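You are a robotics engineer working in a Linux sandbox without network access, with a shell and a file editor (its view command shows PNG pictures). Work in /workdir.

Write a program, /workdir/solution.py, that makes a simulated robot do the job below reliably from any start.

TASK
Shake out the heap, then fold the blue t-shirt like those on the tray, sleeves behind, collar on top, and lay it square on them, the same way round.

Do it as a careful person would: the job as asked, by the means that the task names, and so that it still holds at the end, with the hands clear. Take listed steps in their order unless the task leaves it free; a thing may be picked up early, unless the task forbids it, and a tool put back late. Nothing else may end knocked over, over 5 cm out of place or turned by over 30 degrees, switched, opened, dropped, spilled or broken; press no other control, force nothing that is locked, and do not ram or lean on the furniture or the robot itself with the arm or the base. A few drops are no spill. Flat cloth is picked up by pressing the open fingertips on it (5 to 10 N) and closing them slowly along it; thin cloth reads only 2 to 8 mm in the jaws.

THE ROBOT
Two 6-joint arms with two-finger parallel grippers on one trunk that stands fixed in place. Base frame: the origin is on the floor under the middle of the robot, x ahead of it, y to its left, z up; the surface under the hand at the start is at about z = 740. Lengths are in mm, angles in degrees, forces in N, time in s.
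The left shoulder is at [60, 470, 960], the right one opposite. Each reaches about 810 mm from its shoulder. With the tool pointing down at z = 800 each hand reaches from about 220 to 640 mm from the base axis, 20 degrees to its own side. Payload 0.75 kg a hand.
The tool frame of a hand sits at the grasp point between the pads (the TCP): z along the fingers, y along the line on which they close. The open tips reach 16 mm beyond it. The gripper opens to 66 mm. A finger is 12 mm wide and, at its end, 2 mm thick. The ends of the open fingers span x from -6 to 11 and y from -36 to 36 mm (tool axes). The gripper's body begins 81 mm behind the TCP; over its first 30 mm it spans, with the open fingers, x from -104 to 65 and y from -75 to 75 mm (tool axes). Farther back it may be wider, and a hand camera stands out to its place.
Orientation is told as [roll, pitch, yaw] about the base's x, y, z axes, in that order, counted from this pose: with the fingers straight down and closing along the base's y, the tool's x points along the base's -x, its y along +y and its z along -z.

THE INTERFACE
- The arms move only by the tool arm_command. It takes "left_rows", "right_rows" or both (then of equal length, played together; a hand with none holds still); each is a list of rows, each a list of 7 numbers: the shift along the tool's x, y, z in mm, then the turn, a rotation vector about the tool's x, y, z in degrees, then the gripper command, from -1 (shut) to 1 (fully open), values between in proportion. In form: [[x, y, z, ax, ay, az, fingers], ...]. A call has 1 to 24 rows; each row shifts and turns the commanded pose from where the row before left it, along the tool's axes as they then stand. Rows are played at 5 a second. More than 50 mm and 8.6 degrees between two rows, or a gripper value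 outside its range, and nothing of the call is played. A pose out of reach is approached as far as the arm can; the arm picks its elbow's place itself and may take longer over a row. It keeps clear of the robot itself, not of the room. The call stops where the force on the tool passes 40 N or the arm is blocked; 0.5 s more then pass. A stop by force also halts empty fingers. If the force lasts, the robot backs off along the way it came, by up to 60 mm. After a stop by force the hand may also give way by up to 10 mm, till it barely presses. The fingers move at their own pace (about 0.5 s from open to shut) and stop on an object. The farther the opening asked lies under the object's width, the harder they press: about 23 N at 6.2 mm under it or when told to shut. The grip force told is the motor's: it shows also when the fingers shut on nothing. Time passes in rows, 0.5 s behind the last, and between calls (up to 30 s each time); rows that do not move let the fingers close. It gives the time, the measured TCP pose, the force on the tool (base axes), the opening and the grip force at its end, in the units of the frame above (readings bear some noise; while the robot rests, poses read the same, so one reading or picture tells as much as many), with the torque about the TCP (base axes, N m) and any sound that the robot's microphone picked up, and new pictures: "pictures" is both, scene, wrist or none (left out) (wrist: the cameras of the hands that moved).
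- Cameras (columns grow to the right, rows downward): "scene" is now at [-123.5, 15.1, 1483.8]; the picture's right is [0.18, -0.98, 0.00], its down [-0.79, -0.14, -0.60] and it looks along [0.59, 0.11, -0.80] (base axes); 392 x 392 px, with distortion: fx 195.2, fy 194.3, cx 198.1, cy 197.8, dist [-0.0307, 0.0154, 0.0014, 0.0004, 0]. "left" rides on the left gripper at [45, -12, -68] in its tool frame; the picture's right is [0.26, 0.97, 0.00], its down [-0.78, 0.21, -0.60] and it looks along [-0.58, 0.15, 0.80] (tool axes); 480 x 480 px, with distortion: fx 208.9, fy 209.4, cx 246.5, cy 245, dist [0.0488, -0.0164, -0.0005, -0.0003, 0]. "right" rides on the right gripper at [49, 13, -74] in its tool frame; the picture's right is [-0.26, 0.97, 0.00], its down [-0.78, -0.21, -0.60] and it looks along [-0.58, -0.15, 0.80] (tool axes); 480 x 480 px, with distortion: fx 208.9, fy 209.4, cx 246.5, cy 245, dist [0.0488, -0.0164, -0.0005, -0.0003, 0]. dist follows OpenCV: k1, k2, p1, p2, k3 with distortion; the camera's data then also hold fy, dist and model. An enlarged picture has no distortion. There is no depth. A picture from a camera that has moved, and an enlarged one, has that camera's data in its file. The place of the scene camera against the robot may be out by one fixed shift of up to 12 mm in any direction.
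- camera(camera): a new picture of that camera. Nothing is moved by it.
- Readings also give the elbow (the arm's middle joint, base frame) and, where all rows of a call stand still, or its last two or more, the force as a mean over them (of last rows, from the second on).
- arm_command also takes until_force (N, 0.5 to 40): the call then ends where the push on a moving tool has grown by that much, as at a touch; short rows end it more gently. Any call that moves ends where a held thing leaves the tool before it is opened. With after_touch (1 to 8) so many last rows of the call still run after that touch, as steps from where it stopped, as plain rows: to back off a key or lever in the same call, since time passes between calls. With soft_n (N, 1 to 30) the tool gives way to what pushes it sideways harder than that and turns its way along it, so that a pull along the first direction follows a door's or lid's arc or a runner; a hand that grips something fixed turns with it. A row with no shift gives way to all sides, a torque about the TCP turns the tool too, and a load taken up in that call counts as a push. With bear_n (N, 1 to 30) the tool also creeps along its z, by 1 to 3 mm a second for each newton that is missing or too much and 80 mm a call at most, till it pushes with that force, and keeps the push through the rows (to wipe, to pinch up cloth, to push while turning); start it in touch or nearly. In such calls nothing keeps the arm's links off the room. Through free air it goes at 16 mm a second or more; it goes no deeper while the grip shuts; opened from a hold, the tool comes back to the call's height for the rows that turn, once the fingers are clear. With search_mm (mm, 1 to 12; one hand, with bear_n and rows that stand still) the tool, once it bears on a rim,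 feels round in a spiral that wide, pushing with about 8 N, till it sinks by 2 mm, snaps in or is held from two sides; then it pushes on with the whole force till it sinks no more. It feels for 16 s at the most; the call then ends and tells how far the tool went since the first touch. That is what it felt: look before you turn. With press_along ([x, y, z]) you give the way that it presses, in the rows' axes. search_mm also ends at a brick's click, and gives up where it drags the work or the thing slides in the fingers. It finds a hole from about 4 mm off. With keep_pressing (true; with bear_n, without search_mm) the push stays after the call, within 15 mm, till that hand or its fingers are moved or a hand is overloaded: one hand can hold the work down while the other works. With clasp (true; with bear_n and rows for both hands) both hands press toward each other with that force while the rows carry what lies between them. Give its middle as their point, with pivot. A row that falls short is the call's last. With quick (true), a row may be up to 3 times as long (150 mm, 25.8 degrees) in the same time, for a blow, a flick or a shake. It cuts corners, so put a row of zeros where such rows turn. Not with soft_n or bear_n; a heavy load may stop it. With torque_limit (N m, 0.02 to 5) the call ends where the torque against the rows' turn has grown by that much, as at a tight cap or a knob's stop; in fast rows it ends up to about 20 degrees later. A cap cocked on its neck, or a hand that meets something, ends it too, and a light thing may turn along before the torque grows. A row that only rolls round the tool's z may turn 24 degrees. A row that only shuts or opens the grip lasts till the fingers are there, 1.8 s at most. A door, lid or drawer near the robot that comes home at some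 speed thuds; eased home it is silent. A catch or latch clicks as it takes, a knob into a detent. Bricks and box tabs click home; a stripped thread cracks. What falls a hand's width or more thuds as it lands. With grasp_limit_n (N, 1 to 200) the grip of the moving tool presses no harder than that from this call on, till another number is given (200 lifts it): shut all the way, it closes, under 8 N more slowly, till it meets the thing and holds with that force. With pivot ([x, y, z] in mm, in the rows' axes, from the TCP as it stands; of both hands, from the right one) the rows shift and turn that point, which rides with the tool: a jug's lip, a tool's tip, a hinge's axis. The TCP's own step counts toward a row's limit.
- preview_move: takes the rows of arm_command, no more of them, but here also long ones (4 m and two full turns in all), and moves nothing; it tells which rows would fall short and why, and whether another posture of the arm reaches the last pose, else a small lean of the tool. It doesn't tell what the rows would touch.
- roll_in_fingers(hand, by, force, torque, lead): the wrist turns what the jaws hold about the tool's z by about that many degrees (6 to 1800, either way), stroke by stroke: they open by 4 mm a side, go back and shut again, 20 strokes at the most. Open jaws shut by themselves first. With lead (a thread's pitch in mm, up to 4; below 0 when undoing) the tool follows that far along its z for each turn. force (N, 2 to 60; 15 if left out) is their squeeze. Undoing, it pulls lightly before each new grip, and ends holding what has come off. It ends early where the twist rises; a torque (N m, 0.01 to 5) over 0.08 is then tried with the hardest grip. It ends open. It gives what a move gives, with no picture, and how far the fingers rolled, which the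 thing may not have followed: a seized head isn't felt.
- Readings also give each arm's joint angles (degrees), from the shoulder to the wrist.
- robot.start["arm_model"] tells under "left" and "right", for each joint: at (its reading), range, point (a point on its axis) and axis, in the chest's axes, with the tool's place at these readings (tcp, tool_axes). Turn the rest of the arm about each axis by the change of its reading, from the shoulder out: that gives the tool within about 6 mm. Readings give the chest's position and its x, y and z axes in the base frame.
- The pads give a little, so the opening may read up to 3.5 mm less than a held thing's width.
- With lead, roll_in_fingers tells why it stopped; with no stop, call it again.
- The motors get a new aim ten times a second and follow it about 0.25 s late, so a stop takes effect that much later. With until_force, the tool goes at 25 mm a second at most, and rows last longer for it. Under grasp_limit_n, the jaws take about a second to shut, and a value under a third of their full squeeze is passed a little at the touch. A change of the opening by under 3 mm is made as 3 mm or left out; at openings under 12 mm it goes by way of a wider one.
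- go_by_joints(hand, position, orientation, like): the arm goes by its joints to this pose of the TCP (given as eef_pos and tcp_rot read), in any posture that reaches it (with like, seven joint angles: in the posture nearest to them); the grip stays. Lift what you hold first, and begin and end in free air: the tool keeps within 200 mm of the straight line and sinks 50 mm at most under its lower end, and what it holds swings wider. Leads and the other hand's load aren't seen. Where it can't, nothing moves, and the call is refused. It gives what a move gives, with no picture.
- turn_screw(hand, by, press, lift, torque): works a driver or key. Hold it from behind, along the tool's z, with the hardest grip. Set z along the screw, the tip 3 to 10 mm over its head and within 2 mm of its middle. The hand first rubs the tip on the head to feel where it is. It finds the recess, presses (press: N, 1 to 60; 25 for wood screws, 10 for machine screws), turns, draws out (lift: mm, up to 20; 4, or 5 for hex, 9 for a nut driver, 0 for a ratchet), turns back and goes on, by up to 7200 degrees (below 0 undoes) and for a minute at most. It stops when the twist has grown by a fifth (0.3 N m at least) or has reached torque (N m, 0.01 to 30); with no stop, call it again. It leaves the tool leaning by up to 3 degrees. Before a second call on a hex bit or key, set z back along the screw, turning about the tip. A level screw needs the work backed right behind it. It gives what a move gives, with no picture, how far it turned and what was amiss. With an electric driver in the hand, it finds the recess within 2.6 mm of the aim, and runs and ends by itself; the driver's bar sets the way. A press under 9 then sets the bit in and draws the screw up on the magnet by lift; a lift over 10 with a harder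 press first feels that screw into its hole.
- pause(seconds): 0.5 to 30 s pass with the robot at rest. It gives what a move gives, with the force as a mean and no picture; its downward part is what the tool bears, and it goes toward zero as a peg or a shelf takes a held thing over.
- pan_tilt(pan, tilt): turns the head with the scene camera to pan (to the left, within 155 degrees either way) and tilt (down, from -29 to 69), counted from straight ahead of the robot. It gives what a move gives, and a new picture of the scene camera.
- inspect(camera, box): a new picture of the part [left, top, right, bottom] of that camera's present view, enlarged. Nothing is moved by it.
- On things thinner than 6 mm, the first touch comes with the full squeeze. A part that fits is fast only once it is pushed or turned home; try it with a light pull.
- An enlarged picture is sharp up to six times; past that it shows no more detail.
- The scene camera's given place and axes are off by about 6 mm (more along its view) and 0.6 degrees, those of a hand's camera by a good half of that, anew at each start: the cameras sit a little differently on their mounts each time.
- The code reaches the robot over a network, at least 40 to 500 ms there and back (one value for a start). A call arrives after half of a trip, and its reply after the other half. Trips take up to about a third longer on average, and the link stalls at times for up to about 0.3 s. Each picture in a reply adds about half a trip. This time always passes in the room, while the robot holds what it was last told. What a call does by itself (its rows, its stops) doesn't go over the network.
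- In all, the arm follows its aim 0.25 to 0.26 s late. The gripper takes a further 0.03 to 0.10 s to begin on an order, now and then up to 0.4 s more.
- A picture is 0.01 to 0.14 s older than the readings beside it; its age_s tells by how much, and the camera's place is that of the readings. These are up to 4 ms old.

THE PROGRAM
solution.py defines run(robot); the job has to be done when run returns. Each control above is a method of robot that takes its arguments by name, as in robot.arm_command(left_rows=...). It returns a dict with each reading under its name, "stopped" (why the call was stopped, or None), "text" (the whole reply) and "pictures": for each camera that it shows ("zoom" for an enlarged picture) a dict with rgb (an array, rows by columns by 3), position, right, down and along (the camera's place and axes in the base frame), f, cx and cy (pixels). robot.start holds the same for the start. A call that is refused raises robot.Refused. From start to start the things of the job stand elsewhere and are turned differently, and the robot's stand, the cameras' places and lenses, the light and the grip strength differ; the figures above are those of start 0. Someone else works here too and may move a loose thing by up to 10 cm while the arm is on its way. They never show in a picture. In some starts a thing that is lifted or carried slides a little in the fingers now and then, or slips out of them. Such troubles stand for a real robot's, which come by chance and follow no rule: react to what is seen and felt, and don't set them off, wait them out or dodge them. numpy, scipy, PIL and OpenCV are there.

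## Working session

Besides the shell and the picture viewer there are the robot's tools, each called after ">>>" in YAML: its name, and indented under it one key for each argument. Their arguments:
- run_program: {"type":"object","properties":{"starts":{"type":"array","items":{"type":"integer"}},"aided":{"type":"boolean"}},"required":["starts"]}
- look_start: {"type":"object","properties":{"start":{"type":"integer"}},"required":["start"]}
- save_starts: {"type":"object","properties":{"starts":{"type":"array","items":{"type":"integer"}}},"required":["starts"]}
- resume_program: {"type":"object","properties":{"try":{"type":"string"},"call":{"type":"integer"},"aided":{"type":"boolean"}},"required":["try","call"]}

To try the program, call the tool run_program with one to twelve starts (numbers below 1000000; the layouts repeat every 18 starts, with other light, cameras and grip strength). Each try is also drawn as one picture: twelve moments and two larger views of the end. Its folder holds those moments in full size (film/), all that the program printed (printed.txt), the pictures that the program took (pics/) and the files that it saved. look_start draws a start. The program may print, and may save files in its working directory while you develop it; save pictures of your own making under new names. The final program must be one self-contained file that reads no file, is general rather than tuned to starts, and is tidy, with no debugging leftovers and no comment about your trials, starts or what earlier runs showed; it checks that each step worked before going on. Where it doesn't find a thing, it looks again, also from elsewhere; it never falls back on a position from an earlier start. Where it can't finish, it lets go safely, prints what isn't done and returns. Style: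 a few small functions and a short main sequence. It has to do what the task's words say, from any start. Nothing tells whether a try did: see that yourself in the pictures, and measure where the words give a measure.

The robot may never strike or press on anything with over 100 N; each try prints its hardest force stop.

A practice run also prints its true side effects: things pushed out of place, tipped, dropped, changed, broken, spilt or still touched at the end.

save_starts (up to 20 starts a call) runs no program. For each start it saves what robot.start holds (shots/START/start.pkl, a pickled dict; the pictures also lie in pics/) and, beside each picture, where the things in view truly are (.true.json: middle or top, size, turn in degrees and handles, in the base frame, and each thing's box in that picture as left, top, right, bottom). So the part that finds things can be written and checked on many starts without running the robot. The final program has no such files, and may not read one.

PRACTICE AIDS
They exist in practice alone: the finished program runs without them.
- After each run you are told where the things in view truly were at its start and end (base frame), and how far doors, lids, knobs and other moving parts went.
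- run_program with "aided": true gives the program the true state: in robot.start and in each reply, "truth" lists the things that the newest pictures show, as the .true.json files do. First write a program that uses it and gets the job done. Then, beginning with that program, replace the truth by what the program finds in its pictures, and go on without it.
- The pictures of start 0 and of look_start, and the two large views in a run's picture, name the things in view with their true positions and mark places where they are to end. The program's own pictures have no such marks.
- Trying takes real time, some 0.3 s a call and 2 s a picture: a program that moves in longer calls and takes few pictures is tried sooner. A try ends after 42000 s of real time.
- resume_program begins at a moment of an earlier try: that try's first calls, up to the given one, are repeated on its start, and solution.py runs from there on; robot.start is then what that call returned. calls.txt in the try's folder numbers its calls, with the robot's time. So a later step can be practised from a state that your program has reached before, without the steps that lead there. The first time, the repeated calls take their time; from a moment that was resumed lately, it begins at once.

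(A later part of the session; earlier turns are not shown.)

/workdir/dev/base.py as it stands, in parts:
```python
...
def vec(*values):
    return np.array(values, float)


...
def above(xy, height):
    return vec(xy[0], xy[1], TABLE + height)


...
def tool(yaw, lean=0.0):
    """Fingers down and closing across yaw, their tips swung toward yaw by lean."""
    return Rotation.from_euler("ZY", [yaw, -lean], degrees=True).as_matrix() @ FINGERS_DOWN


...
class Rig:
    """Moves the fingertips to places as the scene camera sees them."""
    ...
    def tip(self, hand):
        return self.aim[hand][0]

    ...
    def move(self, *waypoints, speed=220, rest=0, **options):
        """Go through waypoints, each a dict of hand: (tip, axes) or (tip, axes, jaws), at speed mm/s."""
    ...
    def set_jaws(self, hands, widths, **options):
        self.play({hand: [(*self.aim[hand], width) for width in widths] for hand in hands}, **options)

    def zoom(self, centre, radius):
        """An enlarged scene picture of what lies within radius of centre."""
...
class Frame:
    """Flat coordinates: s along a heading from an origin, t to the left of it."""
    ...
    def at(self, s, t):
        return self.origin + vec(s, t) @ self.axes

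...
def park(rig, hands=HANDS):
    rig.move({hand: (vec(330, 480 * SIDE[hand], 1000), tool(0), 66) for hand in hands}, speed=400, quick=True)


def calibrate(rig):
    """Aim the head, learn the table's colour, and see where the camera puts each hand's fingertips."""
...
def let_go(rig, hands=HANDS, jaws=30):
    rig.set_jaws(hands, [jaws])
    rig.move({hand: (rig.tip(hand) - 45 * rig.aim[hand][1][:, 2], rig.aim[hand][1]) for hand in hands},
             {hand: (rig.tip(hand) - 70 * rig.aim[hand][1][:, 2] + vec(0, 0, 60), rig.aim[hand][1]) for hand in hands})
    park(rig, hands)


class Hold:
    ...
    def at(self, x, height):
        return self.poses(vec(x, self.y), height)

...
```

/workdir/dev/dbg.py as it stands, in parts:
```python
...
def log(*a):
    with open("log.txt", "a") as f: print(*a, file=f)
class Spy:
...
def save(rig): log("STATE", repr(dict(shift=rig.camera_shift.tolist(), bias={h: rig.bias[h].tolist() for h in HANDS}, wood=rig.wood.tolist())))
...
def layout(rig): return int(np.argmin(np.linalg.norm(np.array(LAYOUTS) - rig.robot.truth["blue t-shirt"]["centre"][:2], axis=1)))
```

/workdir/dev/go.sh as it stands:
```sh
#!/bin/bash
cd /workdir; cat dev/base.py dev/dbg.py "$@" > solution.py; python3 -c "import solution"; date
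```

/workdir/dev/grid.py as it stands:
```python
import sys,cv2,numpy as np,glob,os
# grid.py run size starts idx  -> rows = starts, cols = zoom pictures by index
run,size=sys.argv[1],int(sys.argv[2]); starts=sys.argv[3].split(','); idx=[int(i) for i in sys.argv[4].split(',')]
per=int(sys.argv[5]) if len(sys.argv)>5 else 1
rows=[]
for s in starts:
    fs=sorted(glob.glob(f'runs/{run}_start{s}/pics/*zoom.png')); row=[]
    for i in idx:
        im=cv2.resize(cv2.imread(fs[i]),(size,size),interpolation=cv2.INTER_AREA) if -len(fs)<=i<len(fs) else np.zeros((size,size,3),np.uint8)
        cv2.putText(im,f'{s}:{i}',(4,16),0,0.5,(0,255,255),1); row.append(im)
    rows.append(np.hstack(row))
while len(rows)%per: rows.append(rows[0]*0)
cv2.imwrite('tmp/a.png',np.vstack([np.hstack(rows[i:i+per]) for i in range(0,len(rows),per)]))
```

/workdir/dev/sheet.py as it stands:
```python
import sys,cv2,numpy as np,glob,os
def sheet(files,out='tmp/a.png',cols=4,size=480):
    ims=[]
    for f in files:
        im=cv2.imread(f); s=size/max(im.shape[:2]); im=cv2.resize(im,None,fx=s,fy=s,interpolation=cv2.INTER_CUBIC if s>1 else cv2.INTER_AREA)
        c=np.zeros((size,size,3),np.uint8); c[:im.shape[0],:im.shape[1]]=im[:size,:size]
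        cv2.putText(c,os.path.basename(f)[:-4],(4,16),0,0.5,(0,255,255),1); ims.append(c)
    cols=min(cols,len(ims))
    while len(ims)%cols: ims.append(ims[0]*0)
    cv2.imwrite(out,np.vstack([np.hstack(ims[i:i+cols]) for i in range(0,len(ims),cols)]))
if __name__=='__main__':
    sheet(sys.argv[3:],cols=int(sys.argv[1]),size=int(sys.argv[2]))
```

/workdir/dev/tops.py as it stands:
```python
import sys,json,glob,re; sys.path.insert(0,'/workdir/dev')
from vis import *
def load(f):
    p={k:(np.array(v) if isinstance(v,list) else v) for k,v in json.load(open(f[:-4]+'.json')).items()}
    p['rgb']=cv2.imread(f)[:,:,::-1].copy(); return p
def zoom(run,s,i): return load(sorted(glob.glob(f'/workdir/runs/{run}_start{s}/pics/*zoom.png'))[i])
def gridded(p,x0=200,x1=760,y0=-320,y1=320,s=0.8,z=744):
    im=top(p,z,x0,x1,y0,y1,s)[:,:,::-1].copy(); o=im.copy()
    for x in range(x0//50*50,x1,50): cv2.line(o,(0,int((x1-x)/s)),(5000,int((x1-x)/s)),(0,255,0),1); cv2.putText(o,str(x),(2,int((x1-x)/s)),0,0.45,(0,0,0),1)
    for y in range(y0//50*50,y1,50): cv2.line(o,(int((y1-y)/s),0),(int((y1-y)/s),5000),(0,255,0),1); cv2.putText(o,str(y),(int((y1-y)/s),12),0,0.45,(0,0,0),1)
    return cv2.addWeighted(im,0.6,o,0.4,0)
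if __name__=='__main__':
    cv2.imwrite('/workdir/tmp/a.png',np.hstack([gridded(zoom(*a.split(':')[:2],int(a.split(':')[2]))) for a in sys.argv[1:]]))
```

>>> run_program:
  starts: [3,4,5,6,10,14,13,9]
  aided: true

```text
start 3: the program ran to its end; ended at 171 s after 79 calls; force stops 0; side effects: none; picture: runs/010_start3/film.png
truly, at the start (base frame, mm): blue t-shirt middle [464.0, 125.0, 774.0], its own corners (two of the hem, then the upper outer ends) [[386.0, 106.0, 741.0], [455.0, 127.0, 741.0], [526.0, 35.0, 741.0], [398.0, 192.0, 741.0]], the middle of its top edge [554.0, 115.0, 748.0], 20% lying open; folded white t-shirt middle [441.0, -440.0, 776.0], turned -65.0 degrees; folded yellow t-shirt middle [448.0, -433.0, 755.0], turned -68.0 degrees; linen tray middle [443.0, -434.0, 746.0], turned -67.0 degrees
truly, at the end (base frame, mm): blue t-shirt middle [454.0, -431.0, 801.0], its own corners (two of the hem, then the upper outer ends) [[496.0, -353.0, 788.0], [529.0, -441.0, 804.0], [532.0, -457.0, 794.0], [502.0, -301.0, 760.0]], the middle of its top edge [535.0, -373.0, 805.0], 30% lying open

start 4: the program ran to its end; ended at 32 s after 15 calls; force stops 0; side effects: tee blue is still touched; picture: runs/010_start4/film.png
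truly, at the start (base frame, mm): blue t-shirt middle [392.0, 70.0, 774.0], its own corners (two of the hem, then the upper outer ends) [[314.0, 86.0, 741.0], [385.0, 75.0, 741.0], [409.0, -39.0, 741.0], [363.0, 159.0, 741.0]], the middle of its top edge [469.0, 21.0, 748.0], 20% lying open; folded white t-shirt middle [459.0, -394.0, 776.0], turned -86.0 degrees; folded yellow t-shirt middle [469.0, -392.0, 755.0], turned -88.0 degrees; linen tray middle [464.0, -389.0, 746.0], turned -87.0 degrees
truly, at the end (base frame, mm): blue t-shirt middle [527.0, -206.0, 894.0], its own corners (two of the hem, then the upper outer ends) [[507.0, -225.0, 754.0], [418.0, -199.0, 840.0], [522.0, -227.0, 1139.0], [574.0, -156.0, 748.0]], the middle of its top edge [542.0, -263.0, 916.0], 11% lying open; folded white t-shirt middle [459.0, -394.0, 776.0], turned -86.0 degrees; folded yellow t-shirt middle [469.0, -392.0, 755.0], turned -88.0 degrees; linen tray middle [464.0, -389.0, 746.0], turned -87.0 degrees

start 5: the program ran to its end; ended at 109 s after 49 calls; force stops 0; side effects: tee blue is still touched; picture: runs/010_start5/film.png
truly, at the start (base frame, mm): blue t-shirt middle [372.0, 30.0, 774.0], its own corners (two of the hem, then the upper outer ends) [[293.0, 18.0, 741.0], [364.0, 33.0, 741.0], [427.0, -65.0, 741.0], [313.0, 103.0, 741.0]], the middle of its top edge [461.0, 13.0, 748.0], 20% lying open; folded white t-shirt middle [395.0, -456.0, 776.0], turned -77.0 degrees; folded yellow t-shirt middle [406.0, -443.0, 755.0], turned -80.0 degrees; linen tray middle [399.0, -450.0, 746.0], turned -79.0 degrees
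truly, at the end (base frame, mm): blue t-shirt middle [432.0, 100.0, 750.0], its own corners (two of the hem, then the upper outer ends) [[310.0, -63.0, 753.0], [475.0, -92.0, 799.0], [642.0, 161.0, 749.0], [382.0, 210.0, 749.0]], the middle of its top edge [438.0, 293.0, 742.0], 73% lying open; folded yellow t-shirt middle [406.0, -443.0, 755.0], turned -80.0 degrees; linen tray middle [399.0, -450.0, 746.0], turned -79.0 degrees; folded white t-shirt middle [395.0, -456.0, 776.0], turned -77.0 degrees

start 6: the program ran to its end; ended at 166 s after 80 calls; force stops 0; side effects: none; picture: runs/010_start6/film.png
truly, at the start (base frame, mm): blue t-shirt middle [496.0, 59.0, 774.0], its own corners (two of the hem, then the upper outer ends) [[418.0, 42.0, 741.0], [487.0, 62.0, 741.0], [555.0, -33.0, 741.0], [433.0, 128.0, 741.0]], the middle of its top edge [586.0, 47.0, 748.0], 20% lying open; folded white t-shirt middle [500.0, -411.0, 776.0], turned -78.0 degrees; folded yellow t-shirt middle [511.0, -399.0, 755.0], turned -81.0 degrees; linen tray middle [504.0, -405.0, 746.0], turned -79.0 degrees
truly, at the end (base frame, mm): blue t-shirt middle [482.0, -400.0, 806.0], its own corners (two of the hem, then the upper outer ends) [[532.0, -314.0, 788.0], [551.0, -406.0, 788.0], [502.0, -368.0, 808.0], [529.0, -343.0, 817.0]], the middle of its top edge [577.0, -404.0, 788.0], 23% lying open

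start 10: the program ran to its end; ended at 164 s after 80 calls; force stops 0; side effects: none; picture: runs/010_start10/film.png
truly, at the start (base frame, mm): blue t-shirt middle [455.0, 83.0, 774.0], its own corners (two of the hem, then the upper outer ends) [[379.0, 60.0, 741.0], [447.0, 85.0, 741.0], [523.0, -3.0, 741.0], [386.0, 146.0, 741.0]], the middle of its top edge [546.0, 79.0, 748.0], 20% lying open; folded white t-shirt middle [463.0, -448.0, 776.0], turned -98.0 degrees; folded yellow t-shirt middle [473.0, -448.0, 755.0], turned -101.0 degrees; linen tray middle [469.0, -444.0, 746.0], turned -100.0 degrees
truly, at the end (base frame, mm): blue t-shirt middle [492.0, -438.0, 805.0], its own corners (two of the hem, then the upper outer ends) [[532.0, -433.0, 788.0], [544.0, -469.0, 789.0], [581.0, -465.0, 778.0], [540.0, -350.0, 774.0]], the middle of its top edge [567.0, -482.0, 826.0], 26% lying open

start 14: the program ran to its end; ended at 170 s after 71 calls; force stops 0; side effects: none; picture: runs/010_start14/film.png
truly, at the start (base frame, mm): blue t-shirt middle [406.0, 88.0, 774.0], its own corners (two of the hem, then the upper outer ends) [[326.0, 77.0, 741.0], [397.0, 91.0, 741.0], [458.0, -8.0, 741.0], [348.0, 162.0, 741.0]], the middle of its top edge [494.0, 69.0, 748.0], 20% lying open; folded white t-shirt middle [355.0, -390.0, 776.0], turned -73.0 degrees; folded yellow t-shirt middle [364.0, -377.0, 755.0], turned -75.0 degrees; linen tray middle [358.0, -384.0, 746.0], turned -74.0 degrees
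truly, at the end (base frame, mm): blue t-shirt middle [374.0, -376.0, 805.0], its own corners (two of the hem, then the upper outer ends) [[373.0, -339.0, 788.0], [393.0, -414.0, 799.0], [471.0, -355.0, 756.0], [419.0, -276.0, 770.0]], the middle of its top edge [463.0, -359.0, 792.0], 25% lying open; folded white t-shirt middle [355.0, -390.0, 776.0], turned -73.0 degrees; folded yellow t-shirt middle [364.0, -377.0, 755.0], turned -75.0 degrees

start 13: the program ran to its end; ended at 168 s after 79 calls; force stops 0; side effects: none; picture: runs/010_start13/film.png
truly, at the start (base frame, mm): blue t-shirt middle [383.0, 5.0, 774.0], its own corners (two of the hem, then the upper outer ends) [[305.0, -15.0, 741.0], [374.0, 7.0, 741.0], [447.0, -84.0, 741.0], [316.0, 71.0, 741.0]], the middle of its top edge [473.0, -3.0, 748.0], 20% lying open; folded white t-shirt middle [401.0, -447.0, 776.0], turned -107.0 degrees; folded yellow t-shirt middle [410.0, -444.0, 755.0], turned -109.0 degrees; linen tray middle [407.0, -444.0, 746.0], turned -108.0 degrees
truly, at the end (base frame, mm): blue t-shirt middle [436.0, -457.0, 804.0], its own corners (two of the hem, then the upper outer ends) [[521.0, -459.0, 782.0], [446.0, -509.0, 788.0], [502.0, -475.0, 790.0], [537.0, -393.0, 765.0]], the middle of its top edge [520.0, -492.0, 788.0], 25% lying open

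start 9: the program ran to its end; ended at 166 s after 78 calls; force stops 0; side effects: none; picture: runs/010_start9/film.png
truly, at the start (base frame, mm): blue t-shirt middle [386.0, -59.0, 774.0], its own corners (two of the hem, then the upper outer ends) [[306.0, -57.0, 741.0], [378.0, -55.0, 741.0], [422.0, -163.0, 741.0], [341.0, 23.0, 741.0]], the middle of its top edge [470.0, -93.0, 748.0], 20% lying open; folded white t-shirt middle [351.0, -532.0, 776.0], turned -71.0 degrees; folded yellow t-shirt middle [360.0, -521.0, 755.0], turned -73.0 degrees; linen tray middle [355.0, -526.0, 746.0], turned -72.0 degrees
truly, at the end (base frame, mm): blue t-shirt middle [355.0, -516.0, 806.0], its own corners (two of the hem, then the upper outer ends) [[405.0, -473.0, 812.0], [423.0, -580.0, 790.0], [417.0, -486.0, 799.0], [422.0, -415.0, 770.0]], the middle of its top edge [471.0, -534.0, 796.0], 27% lying open
```

```bash
cd /workdir; for s in 4 5; do tail -7 runs/010_start$s/log.txt | cut -c1-330; done; for s in 3 6 9 10 13 14; do echo -n "$s: "; grep -o 'open [0-9.]*' runs/010_start$s/log.txt | cut -c6- | tr '\n' ' '; grep -E '^(strip|pack|stretch)|!!' runs/010_start$s/log.txt | cut -c1-200 | tr '\n' ' '; echo; done; python3 dev/topg.py 010 3,6,9,10,13,14 4,5,6,7 220 760 -280 360 2.0
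```

```text
  .12 t=27.1  l [518.3, 192.5, 1157.9] [17.8, -20.8, -73.0] F[1.7, -1.3, -0.7] o=5.1 r [518.3, -153.6, 1155.0] [-19.4, -25.5, 74.1] F[8.9, 6.9, 6.7] o=2.7
  .13 t=28.3  l [520.5, 212.4, 1156.4] [17.0, -18.6, -72.4] F[10.9, -6.3, 6.4] o=5.1 r [516.9, -176.2, 1153.9] [-18.0, -22.6, 73.0] F[-1.6, -1.1, -4.5] o=2.7
  .14 t=29.4  l [518.8, 233.3, 1153.8] [15.3, -15.8, -72.1] F[0.9, -2.3, -3.1] o=5.1 r [516.9, -195.4, 1154.0] [-17.1, -20.2, 72.9] F[5.0, 4.7, 0.7] o=2.7
#15 !! stopped in row 1 (left hand): the held thing left the tool; the commanded pose is now the measured one []
  .15 t=31.5  l [520.3, 259.8, 1158.5] [14.7, -14.0, -71.6] F[3.4, -1.4, 3.4] o=0.0 r [518.5, -221.0, 1157.1] [-16.5, -18.5, 72.3] F[-4.3, -2.6, -3.8] o=2.7
SETBACK a move was cut short (stopped in row 1 (left hand): the held thing left the tool; the commanded pose is now the measured one)
real 262.4321930408478
  .47 t=95.7 bear l [490.1, 297.4, 758.2] [-0.2, -4.7, -82.3] F[-3.5, 1.9, 12.8] o=34.2 r [527.4, -103.5, 757.1] [0.7, -9.5, 87.7] F[-8.3, -7.8, 11.0] o=34.2
  .48 t=106.7 bear l [490.3, 295.1, 758.1] [-0.2, -4.9, -82.4] F[-3.5, 1.6, 8.7] o=1.7 r [527.0, -100.0, 757.5] [0.3, -9.9, 88.1] F[-6.4, -4.3, 9.1] o=2.7
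gap 387.7880454575146
#49 !! stopped in row 4 (left hand): the held thing left the tool; the commanded pose is now the measured one []
  .49 t=108.7  l [453.4, 294.8, 818.0] [-1.0, -4.2, -82.7] F[1.5, -0.7, -0.8] o=0.8 r [489.0, -108.4, 808.7] [1.8, -8.7, 88.6] F[-0.8, 0.2, -0.2] o=2.5
SETBACK a move was cut short (stopped in row 4 (left hand): the held thing left the tool; the commanded pose is now the measured one)
real 1009.6179134845734
3: 0.2 0.2 0.2 0.68 0.84 0.68 0.52 0.39 0.14 0.14 0.3 #10 !! None ['right hand out of reach, approached as far as the arm can: row 3 (row 3: joint 2 at its end (1 is at the shoulder); short by 0.0 mm and 0.0 degrees)'] stretch 525 496 strip 378.76910955878304 195.77761136754708 #62 !! None ["right hand out of reach, approached as far as the arm can: row 1 (row 1: the arm can't take that pose from this posture; short by 0.0 mm and 3.0 degrees)"] pack [244.15371087 272.3891739 ] 94.76364183425903 
6: 0.2 0.2 0.2 0.7 0.86 0.72 0.51 0.34 0.13 0.13 0.23 stretch 525 502 strip 412.00877828230773 186.12551757586226 pack [240.4703563  281.19608675] 92.16107964515686 
9: 0.2 0.2 0.2 0.65 0.93 0.78 0.46 0.33 0.15 0.15 0.27 stretch 480 450 strip 438.1612686573112 172.70830725034813 pack [249.78864615 262.98205589] 103.52315998077393 
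10: 0.2 0.2 0.2 0.68 0.86 0.68 0.54 0.38 0.13 0.15 0.26 stretch 525 500 strip 405.068843525317 204.14601174999893 pack [237.18691615 300.29063215] 88.8982925415039 
13: 0.2 0.2 0.2 0.68 0.9 0.74 0.57 0.37 0.13 0.14 0.25 stretch 525 493 strip 432.3088696925349 200.6142238340059 pack [243.72211171 264.20821816] 94.48460578918457 
14: 0.2 0.2 0.2 0.71 0.85 0.76 0.57 0.5 0.14 0.13 0.25 stretch 525 497 strip 431.9330821723863 198.50264296061275 
```

View /workdir/tmp/a.png

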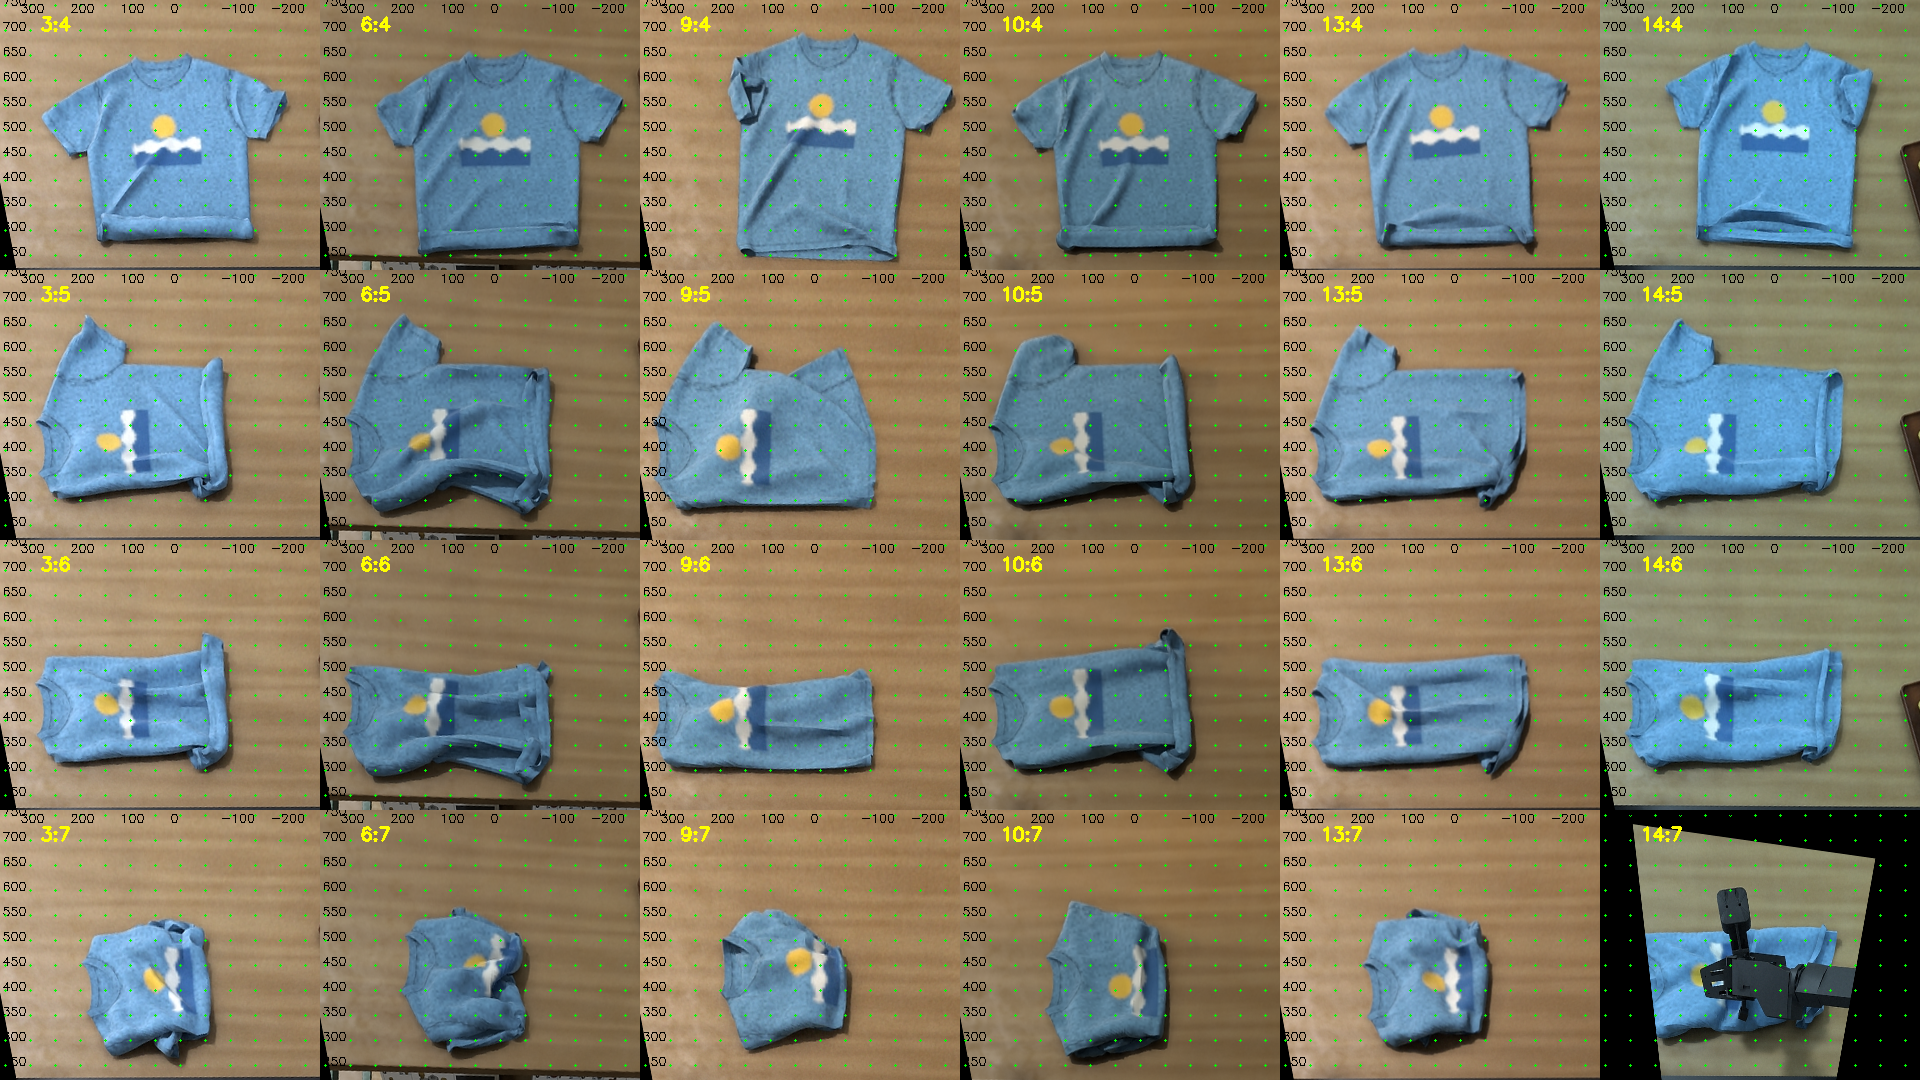

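```bash
cd /workdir && python3 dev/grid.py 010 330 3,6,9,10,13,14 -3,-2,-1 2
```

```text
(no output)
```

View /workdir/tmp/a.png

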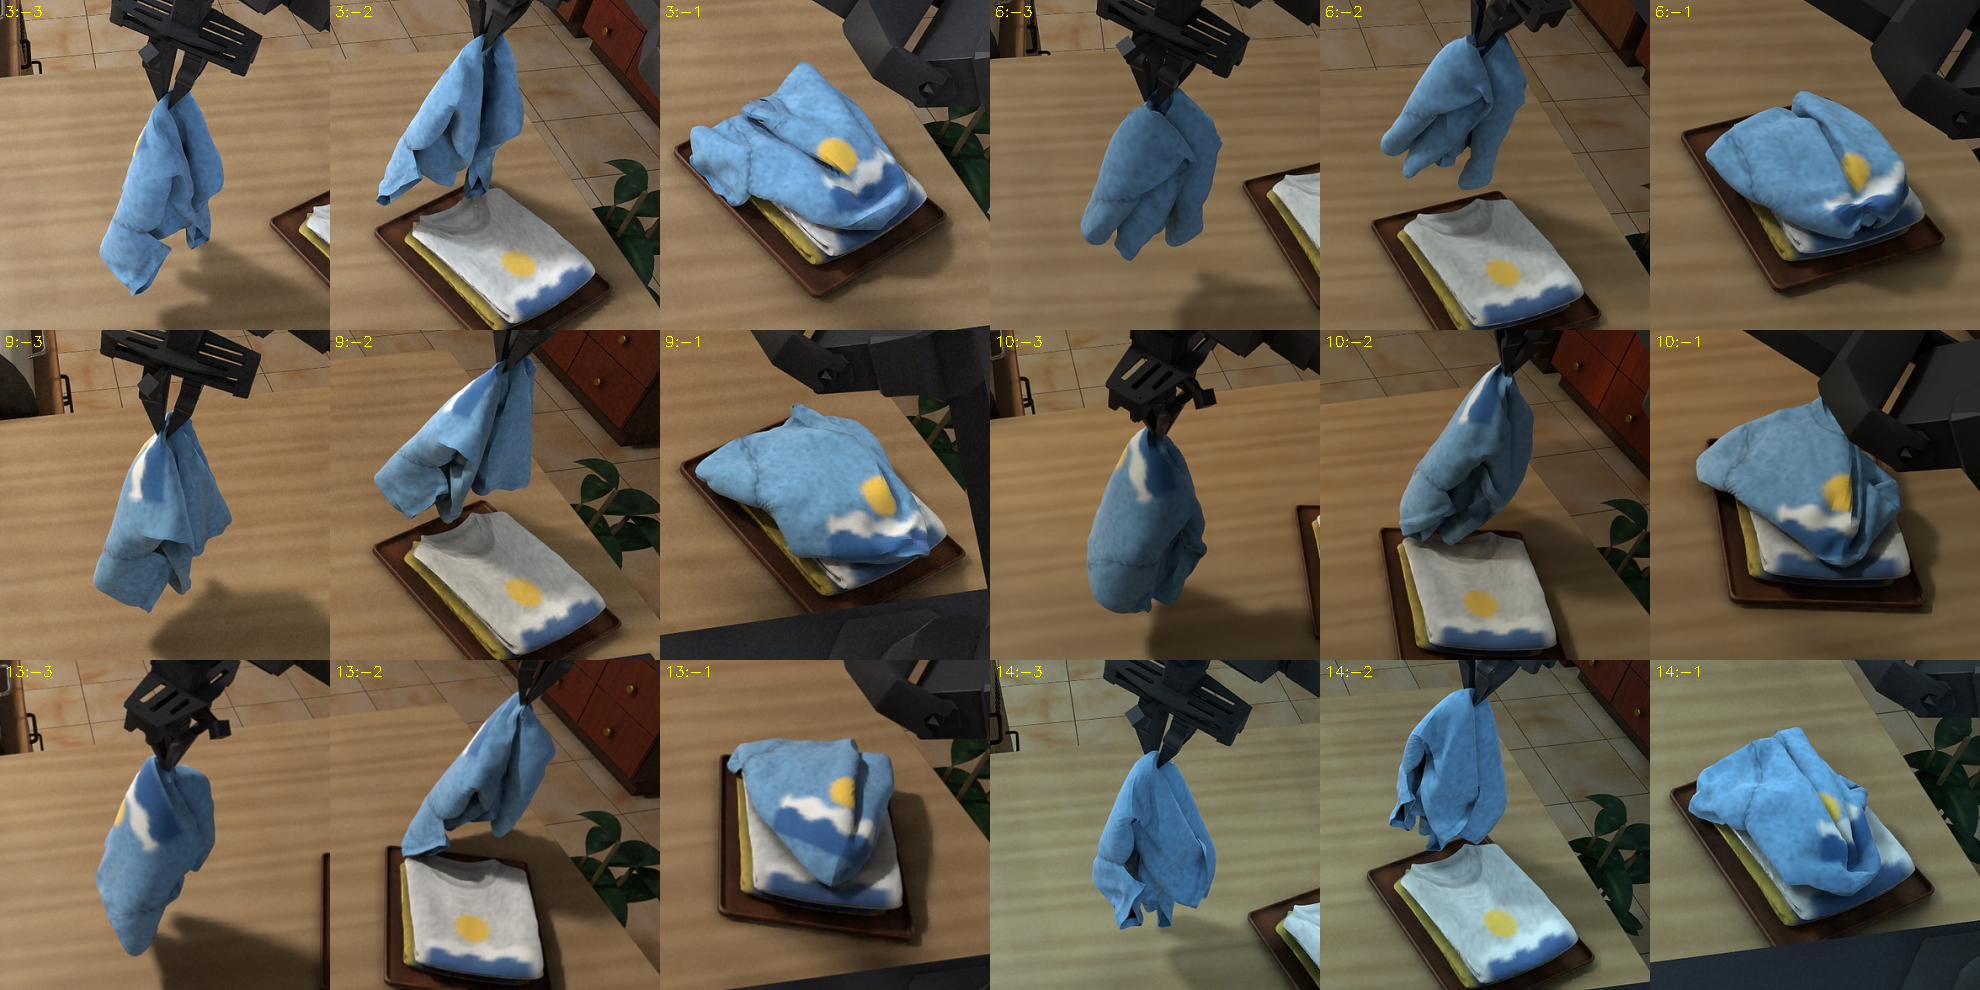

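```bash
cd /workdir
cat > dev/e6.py <<'E'
def tray(rig):
    rig.zoom(vec(450, -300, 750), 350); t = rig.robot.truth["linen tray"]; w = rig.robot.truth["folded white t-shirt"]
    log("tray", t["centre"], t["yaw"], w["centre"], w["yaw"]); return Frame(*t["centre"][:2], t["yaw"] + 90)
def run(robot):
    global K
    t0 = time.time(); rig = Rig(Spy(robot)); K = layout(rig); log("K", K)
    try:
        calibrate(rig); save(rig); park(rig)
        g = tray(rig); log(rig.robot.truth["linen tray"]); log(rig.robot.truth["folded yellow t-shirt"])
        R = tool(g.angle, 0); p = g.at(0, 110)
        rig.move({"right": (above(p, 150), R, 24)}, {"right": (above(p, 70), R, 24)}, pictures="wrist")
        rig.move({"right": (above(p, 22), R, 24)}, pictures="wrist", speed=100)
        rig.set_jaws(["right"], [24] * 6, bear_n=3, pictures="wrist")
        rig.move({"right": (rig.tip("right") + vec(0, 0, 2), R, 24)})
        rig.set_jaws(["right"], [0], pictures="wrist"); q = rig.tip("right")
        rig.move({"right": (q + vec(0, 250, 0), R)}, speed=80, pictures="wrist"); tray(rig)
        rig.move({"right": (q, R)}, speed=80); tray(rig)
        let_go(rig, ["right"], 20); tray(rig)
    except Setback as e: log("SETBACK", e)
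    log("real", time.time() - t0)
E
dev/go.sh dev/e6.py
```

```text
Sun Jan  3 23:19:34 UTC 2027
```

>>> run_program:
  starts: [4,5]
  aided: true

```text
start 4: the program ran to its end; ended at 34 s after 19 calls; force stops 0; side effects: none; picture: runs/011_start4/film.png
truly, at the start (base frame, mm): blue t-shirt middle [392.0, 70.0, 774.0], its own corners (two of the hem, then the upper outer ends) [[314.0, 86.0, 741.0], [385.0, 75.0, 741.0], [409.0, -39.0, 741.0], [363.0, 159.0, 741.0]], the middle of its top edge [469.0, 21.0, 748.0], 20% lying open; folded white t-shirt middle [459.0, -394.0, 776.0], turned -86.0 degrees; folded yellow t-shirt middle [469.0, -392.0, 755.0], turned -88.0 degrees; linen tray middle [464.0, -389.0, 746.0], turned -87.0 degrees
truly, at the end (base frame, mm): blue t-shirt middle [392.0, 70.0, 774.0], its own corners (two of the hem, then the upper outer ends) [[314.0, 86.0, 741.0], [385.0, 75.0, 741.0], [409.0, -39.0, 741.0], [363.0, 159.0, 741.0]], the middle of its top edge [469.0, 21.0, 748.0], 20% lying open; folded white t-shirt middle [460.0, -405.0, 776.0], turned -85.0 degrees; folded yellow t-shirt middle [470.0, -402.0, 755.0], turned -88.0 degrees; linen tray middle [465.0, -401.0, 746.0], turned -87.0 degrees

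start 5: the program ran to its end; ended at 25 s after 19 calls; force stops 0; side effects: none; picture: runs/011_start5/film.png
truly, at the start (base frame, mm): blue t-shirt middle [372.0, 30.0, 774.0], its own corners (two of the hem, then the upper outer ends) [[293.0, 18.0, 741.0], [364.0, 33.0, 741.0], [427.0, -65.0, 741.0], [313.0, 103.0, 741.0]], the middle of its top edge [461.0, 13.0, 748.0], 20% lying open; folded white t-shirt middle [395.0, -456.0, 776.0], turned -77.0 degrees; folded yellow t-shirt middle [406.0, -443.0, 755.0], turned -80.0 degrees; linen tray middle [399.0, -450.0, 746.0], turned -79.0 degrees
truly, at the end (base frame, mm): blue t-shirt middle [372.0, 30.0, 774.0], its own corners (two of the hem, then the upper outer ends) [[293.0, 18.0, 741.0], [364.0, 33.0, 741.0], [427.0, -65.0, 741.0], [313.0, 103.0, 741.0]], the middle of its top edge [461.0, 13.0, 748.0], 20% lying open; folded white t-shirt middle [395.0, -457.0, 776.0], turned -77.0 degrees; folded yellow t-shirt middle [406.0, -444.0, 755.0], turned -80.0 degrees; linen tray middle [399.0, -450.0, 746.0], turned -79.0 degrees
```

```bash
cd /workdir; grep -v '^#' runs/011_start4/log.txt | cut -c1-330; grep '^tray' runs/011_start5/log.txt; python3 dev/sheet.py 4 440 $(ls runs/011_start4/pics/*right.png | tail -4) $(ls runs/011_start4/pics/*zoom.png | tail -3 | head -2)  $(ls runs/011_start5/pics/*zoom.png | tail -3| head -2)
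```

```text
K 4
  .2 t=4.5  l [468.8, 137.0, 939.8] [0.6, 0.2, 11.8] F[-8.4, 6.4, -1.2] o=0.0 r [467.8, -135.7, 940.6] [0.1, 0.4, -12.1] F[-9.0, -8.5, -1.4] o=0.0
STATE {'shift': [4.5971818398936195, -6.998401733938598, 0.0], 'bias': {'left': [0.12351333507787121, -0.30384789619439445, 0.0], 'right': [-0.12351333507787121, 0.30384789619439356, 0.0]}, 'wood': [183.0, 152.0, 113.0]}
  .5 t=8.0  l [327.6, 479.1, 1015.4] [-0.4, 0.1, 0.4] F[6.0, -0.8, 0.8] o=66.0 r [331.9, -479.2, 1011.8] [1.0, 0.1, -0.5] F[7.2, 1.5, 1.5] o=65.7
tray [464.0, -389.0, 746.0] -87.0 [459.0, -394.0, 776.0] -86.0
{'name': 'linen tray', 'centre': [464.0, -389.0, 746.0], 'size': [225.0, 270.0, 12.0], 'yaw': -87.0, 'tilt': 0, 'foot_top_z': [740.0, 752.0]}
{'name': 'folded yellow t-shirt', 'centre': [469.0, -392.0, 755.0], 'size': [189.0, 229.0, 21.0], 'yaw': -88.0, 'tilt': 0, 'foot_top_z': [743.0, 767.0]}
  .7 t=11.2  r [459.8, -276.7, 831.9] [1.1, -0.3, 2.7] F[1.0, 1.2, 3.0] o=23.7
  .8 t=13.0  r [460.4, -276.6, 783.1] [1.1, -0.3, 2.6] F[0.7, 0.5, 1.8] o=23.7
  .9 t=15.4 bear r [460.7, -276.3, 772.9] [1.1, -0.4, 2.5] F[1.7, 0.6, 2.7] o=23.7
  .10 t=16.7  r [457.3, -278.3, 771.8] [-0.2, 0.2, 3.6] F[-6.2, -3.5, 3.0] o=23.7
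  .11 t=18.0  r [456.3, -278.4, 771.1] [-0.4, 0.7, 3.6] F[-6.1, -3.5, 3.0] o=0.0
  .12 t=22.5  r [457.8, -31.8, 767.2] [2.2, -2.6, 3.6] F[-10.0, -11.2, 2.0] o=0.0
tray [464.0, -389.0, 746.0] -87.0 [459.0, -395.0, 776.0] -85.0
  .14 t=27.4  r [456.7, -274.3, 763.1] [-0.7, 1.1, 3.3] F[7.8, 4.8, -4.6] o=0.0
tray [464.0, -390.0, 746.0] -87.0 [459.0, -395.0, 776.0] -85.0
  .16 t=29.4  r [456.8, -274.7, 763.5] [-0.6, 1.1, 3.2] F[6.4, 3.9, -2.9] o=19.8
  .17 t=31.2  r [454.4, -275.4, 886.9] [-0.9, 1.8, 3.2] F[-0.6, 0.2, -3.5] o=20.1
  .18 t=32.9  r [330.3, -480.7, 1013.2] [0.1, 0.1, 0.2] F[4.7, 0.0, 1.6] o=65.7
tray [465.0, -401.0, 746.0] -87.0 [460.0, -405.0, 776.0] -85.0
real 40.48412299156189
tray [399.0, -450.0, 746.0] -79.0 [395.0, -456.0, 776.0] -77.0
tray [399.0, -450.0, 746.0] -79.0 [395.0, -457.0, 776.0] -77.0
tray [399.0, -450.0, 746.0] -79.0 [395.0, -457.0, 776.0] -77.0
tray [399.0, -450.0, 746.0] -79.0 [395.0, -457.0, 776.0] -77.0
```

View /workdir/tmp/a.png

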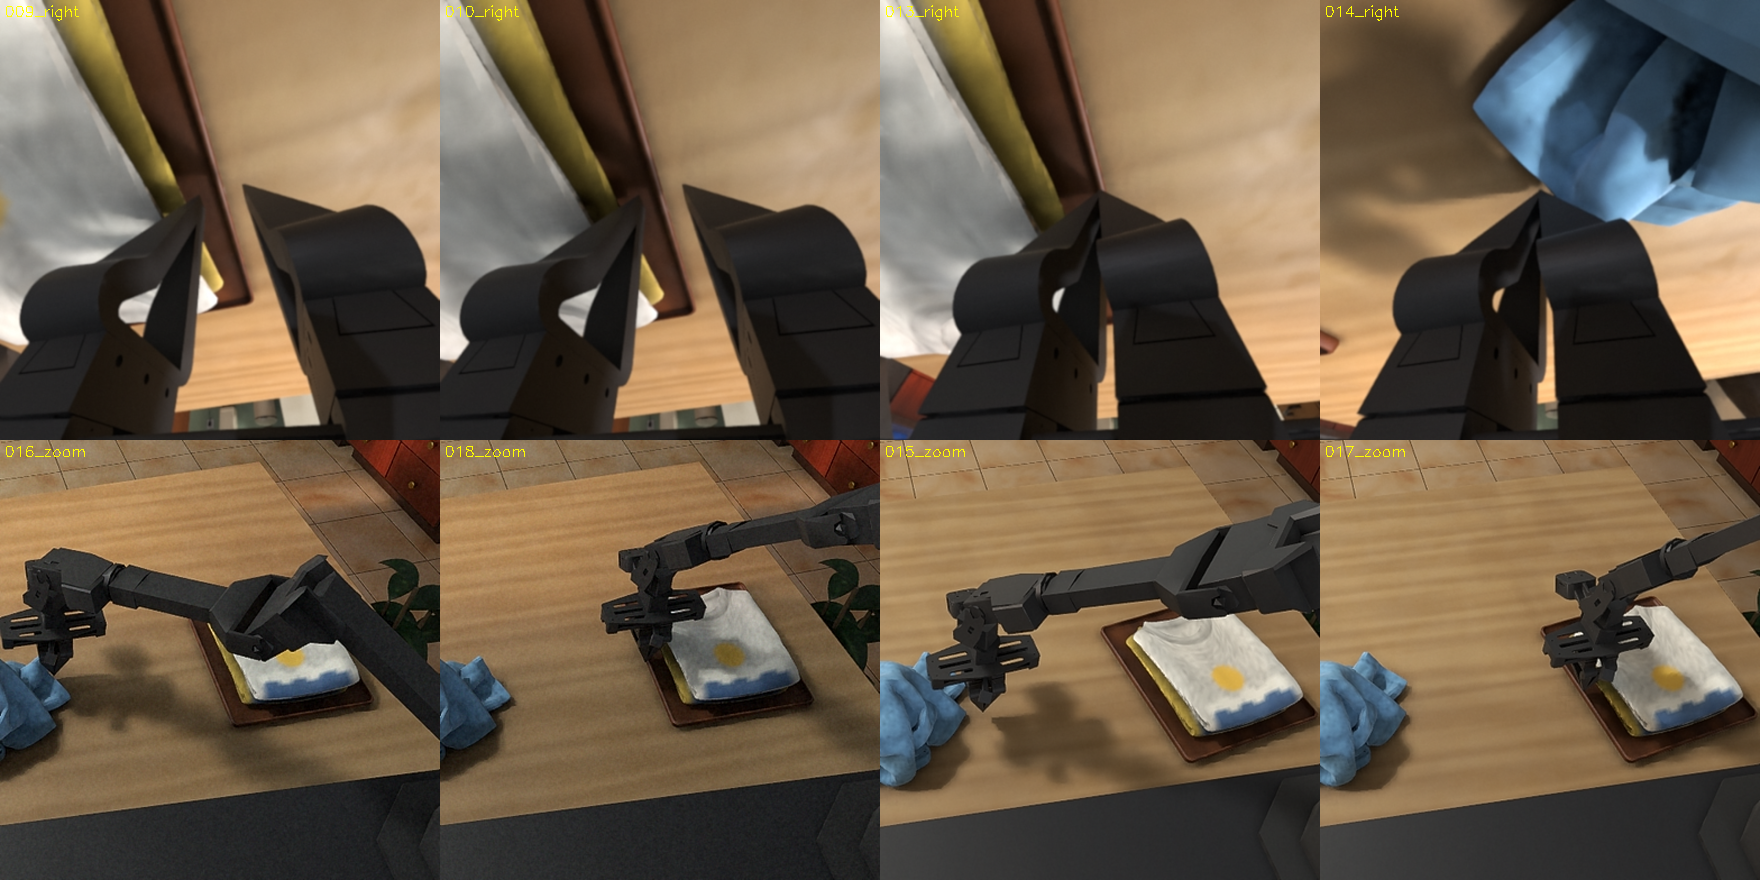

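```bash
cd /workdir; sed -n 60,90p dev/e3.py; python3 dev/topg.py 007 0,1,3,5,9,14 4,6,7,8,9 220 760 -290 290 2.0
```

```text
        rig.move(**{h: tip(h, at(*pts[h]), 180) for h in HANDS})
        pinch(rig, {h: tip(h, at(*pts[h])) for h in HANDS}, opening=0.4)
        way = {h: [] for h in HANDS}
        for ang in np.radians([40, 80, 120, 150, 175]):
            for h, (a, t) in pts.items():
                r = t - 88
                way[h].append(tip(h, at(a, 88 + r * np.cos(ang)), 12 + 0.85 * r * np.sin(ang)))
        rig.move(step=20, **way); rig.show("folded")
        release(rig); park(rig); look(rig, "side")
    g = {h: n - 25 * u + 70 * SIDE[h] * v for h in HANDS}
    rig.move(**both(lambda h, s: tip(h, g[h] + V(0, 30 * s), 150, yaw=-90 * s, least=35)))
    pinch(rig, both(lambda h, s: tip(h, g[h], yaw=-90 * s, least=35)))
    L = (n - o) @ u; r = L / 2 - 25
    rig.move(step=30, **both(lambda h, s: [tip(h, o + (L / 2 + r * np.cos(a)) * u + 70 * s * v, 22 + 0.85 * r * np.sin(a), yaw=(-90 + 18 * a) * s, least=35 + 5 * a) for a in np.radians([30, 60, 90, 120, 150, 178])])); rig.show("half")
    release(rig); park(rig); rig.snap("half", (600, 0, 750), 200)
    log("end", time.time() - t0)
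```

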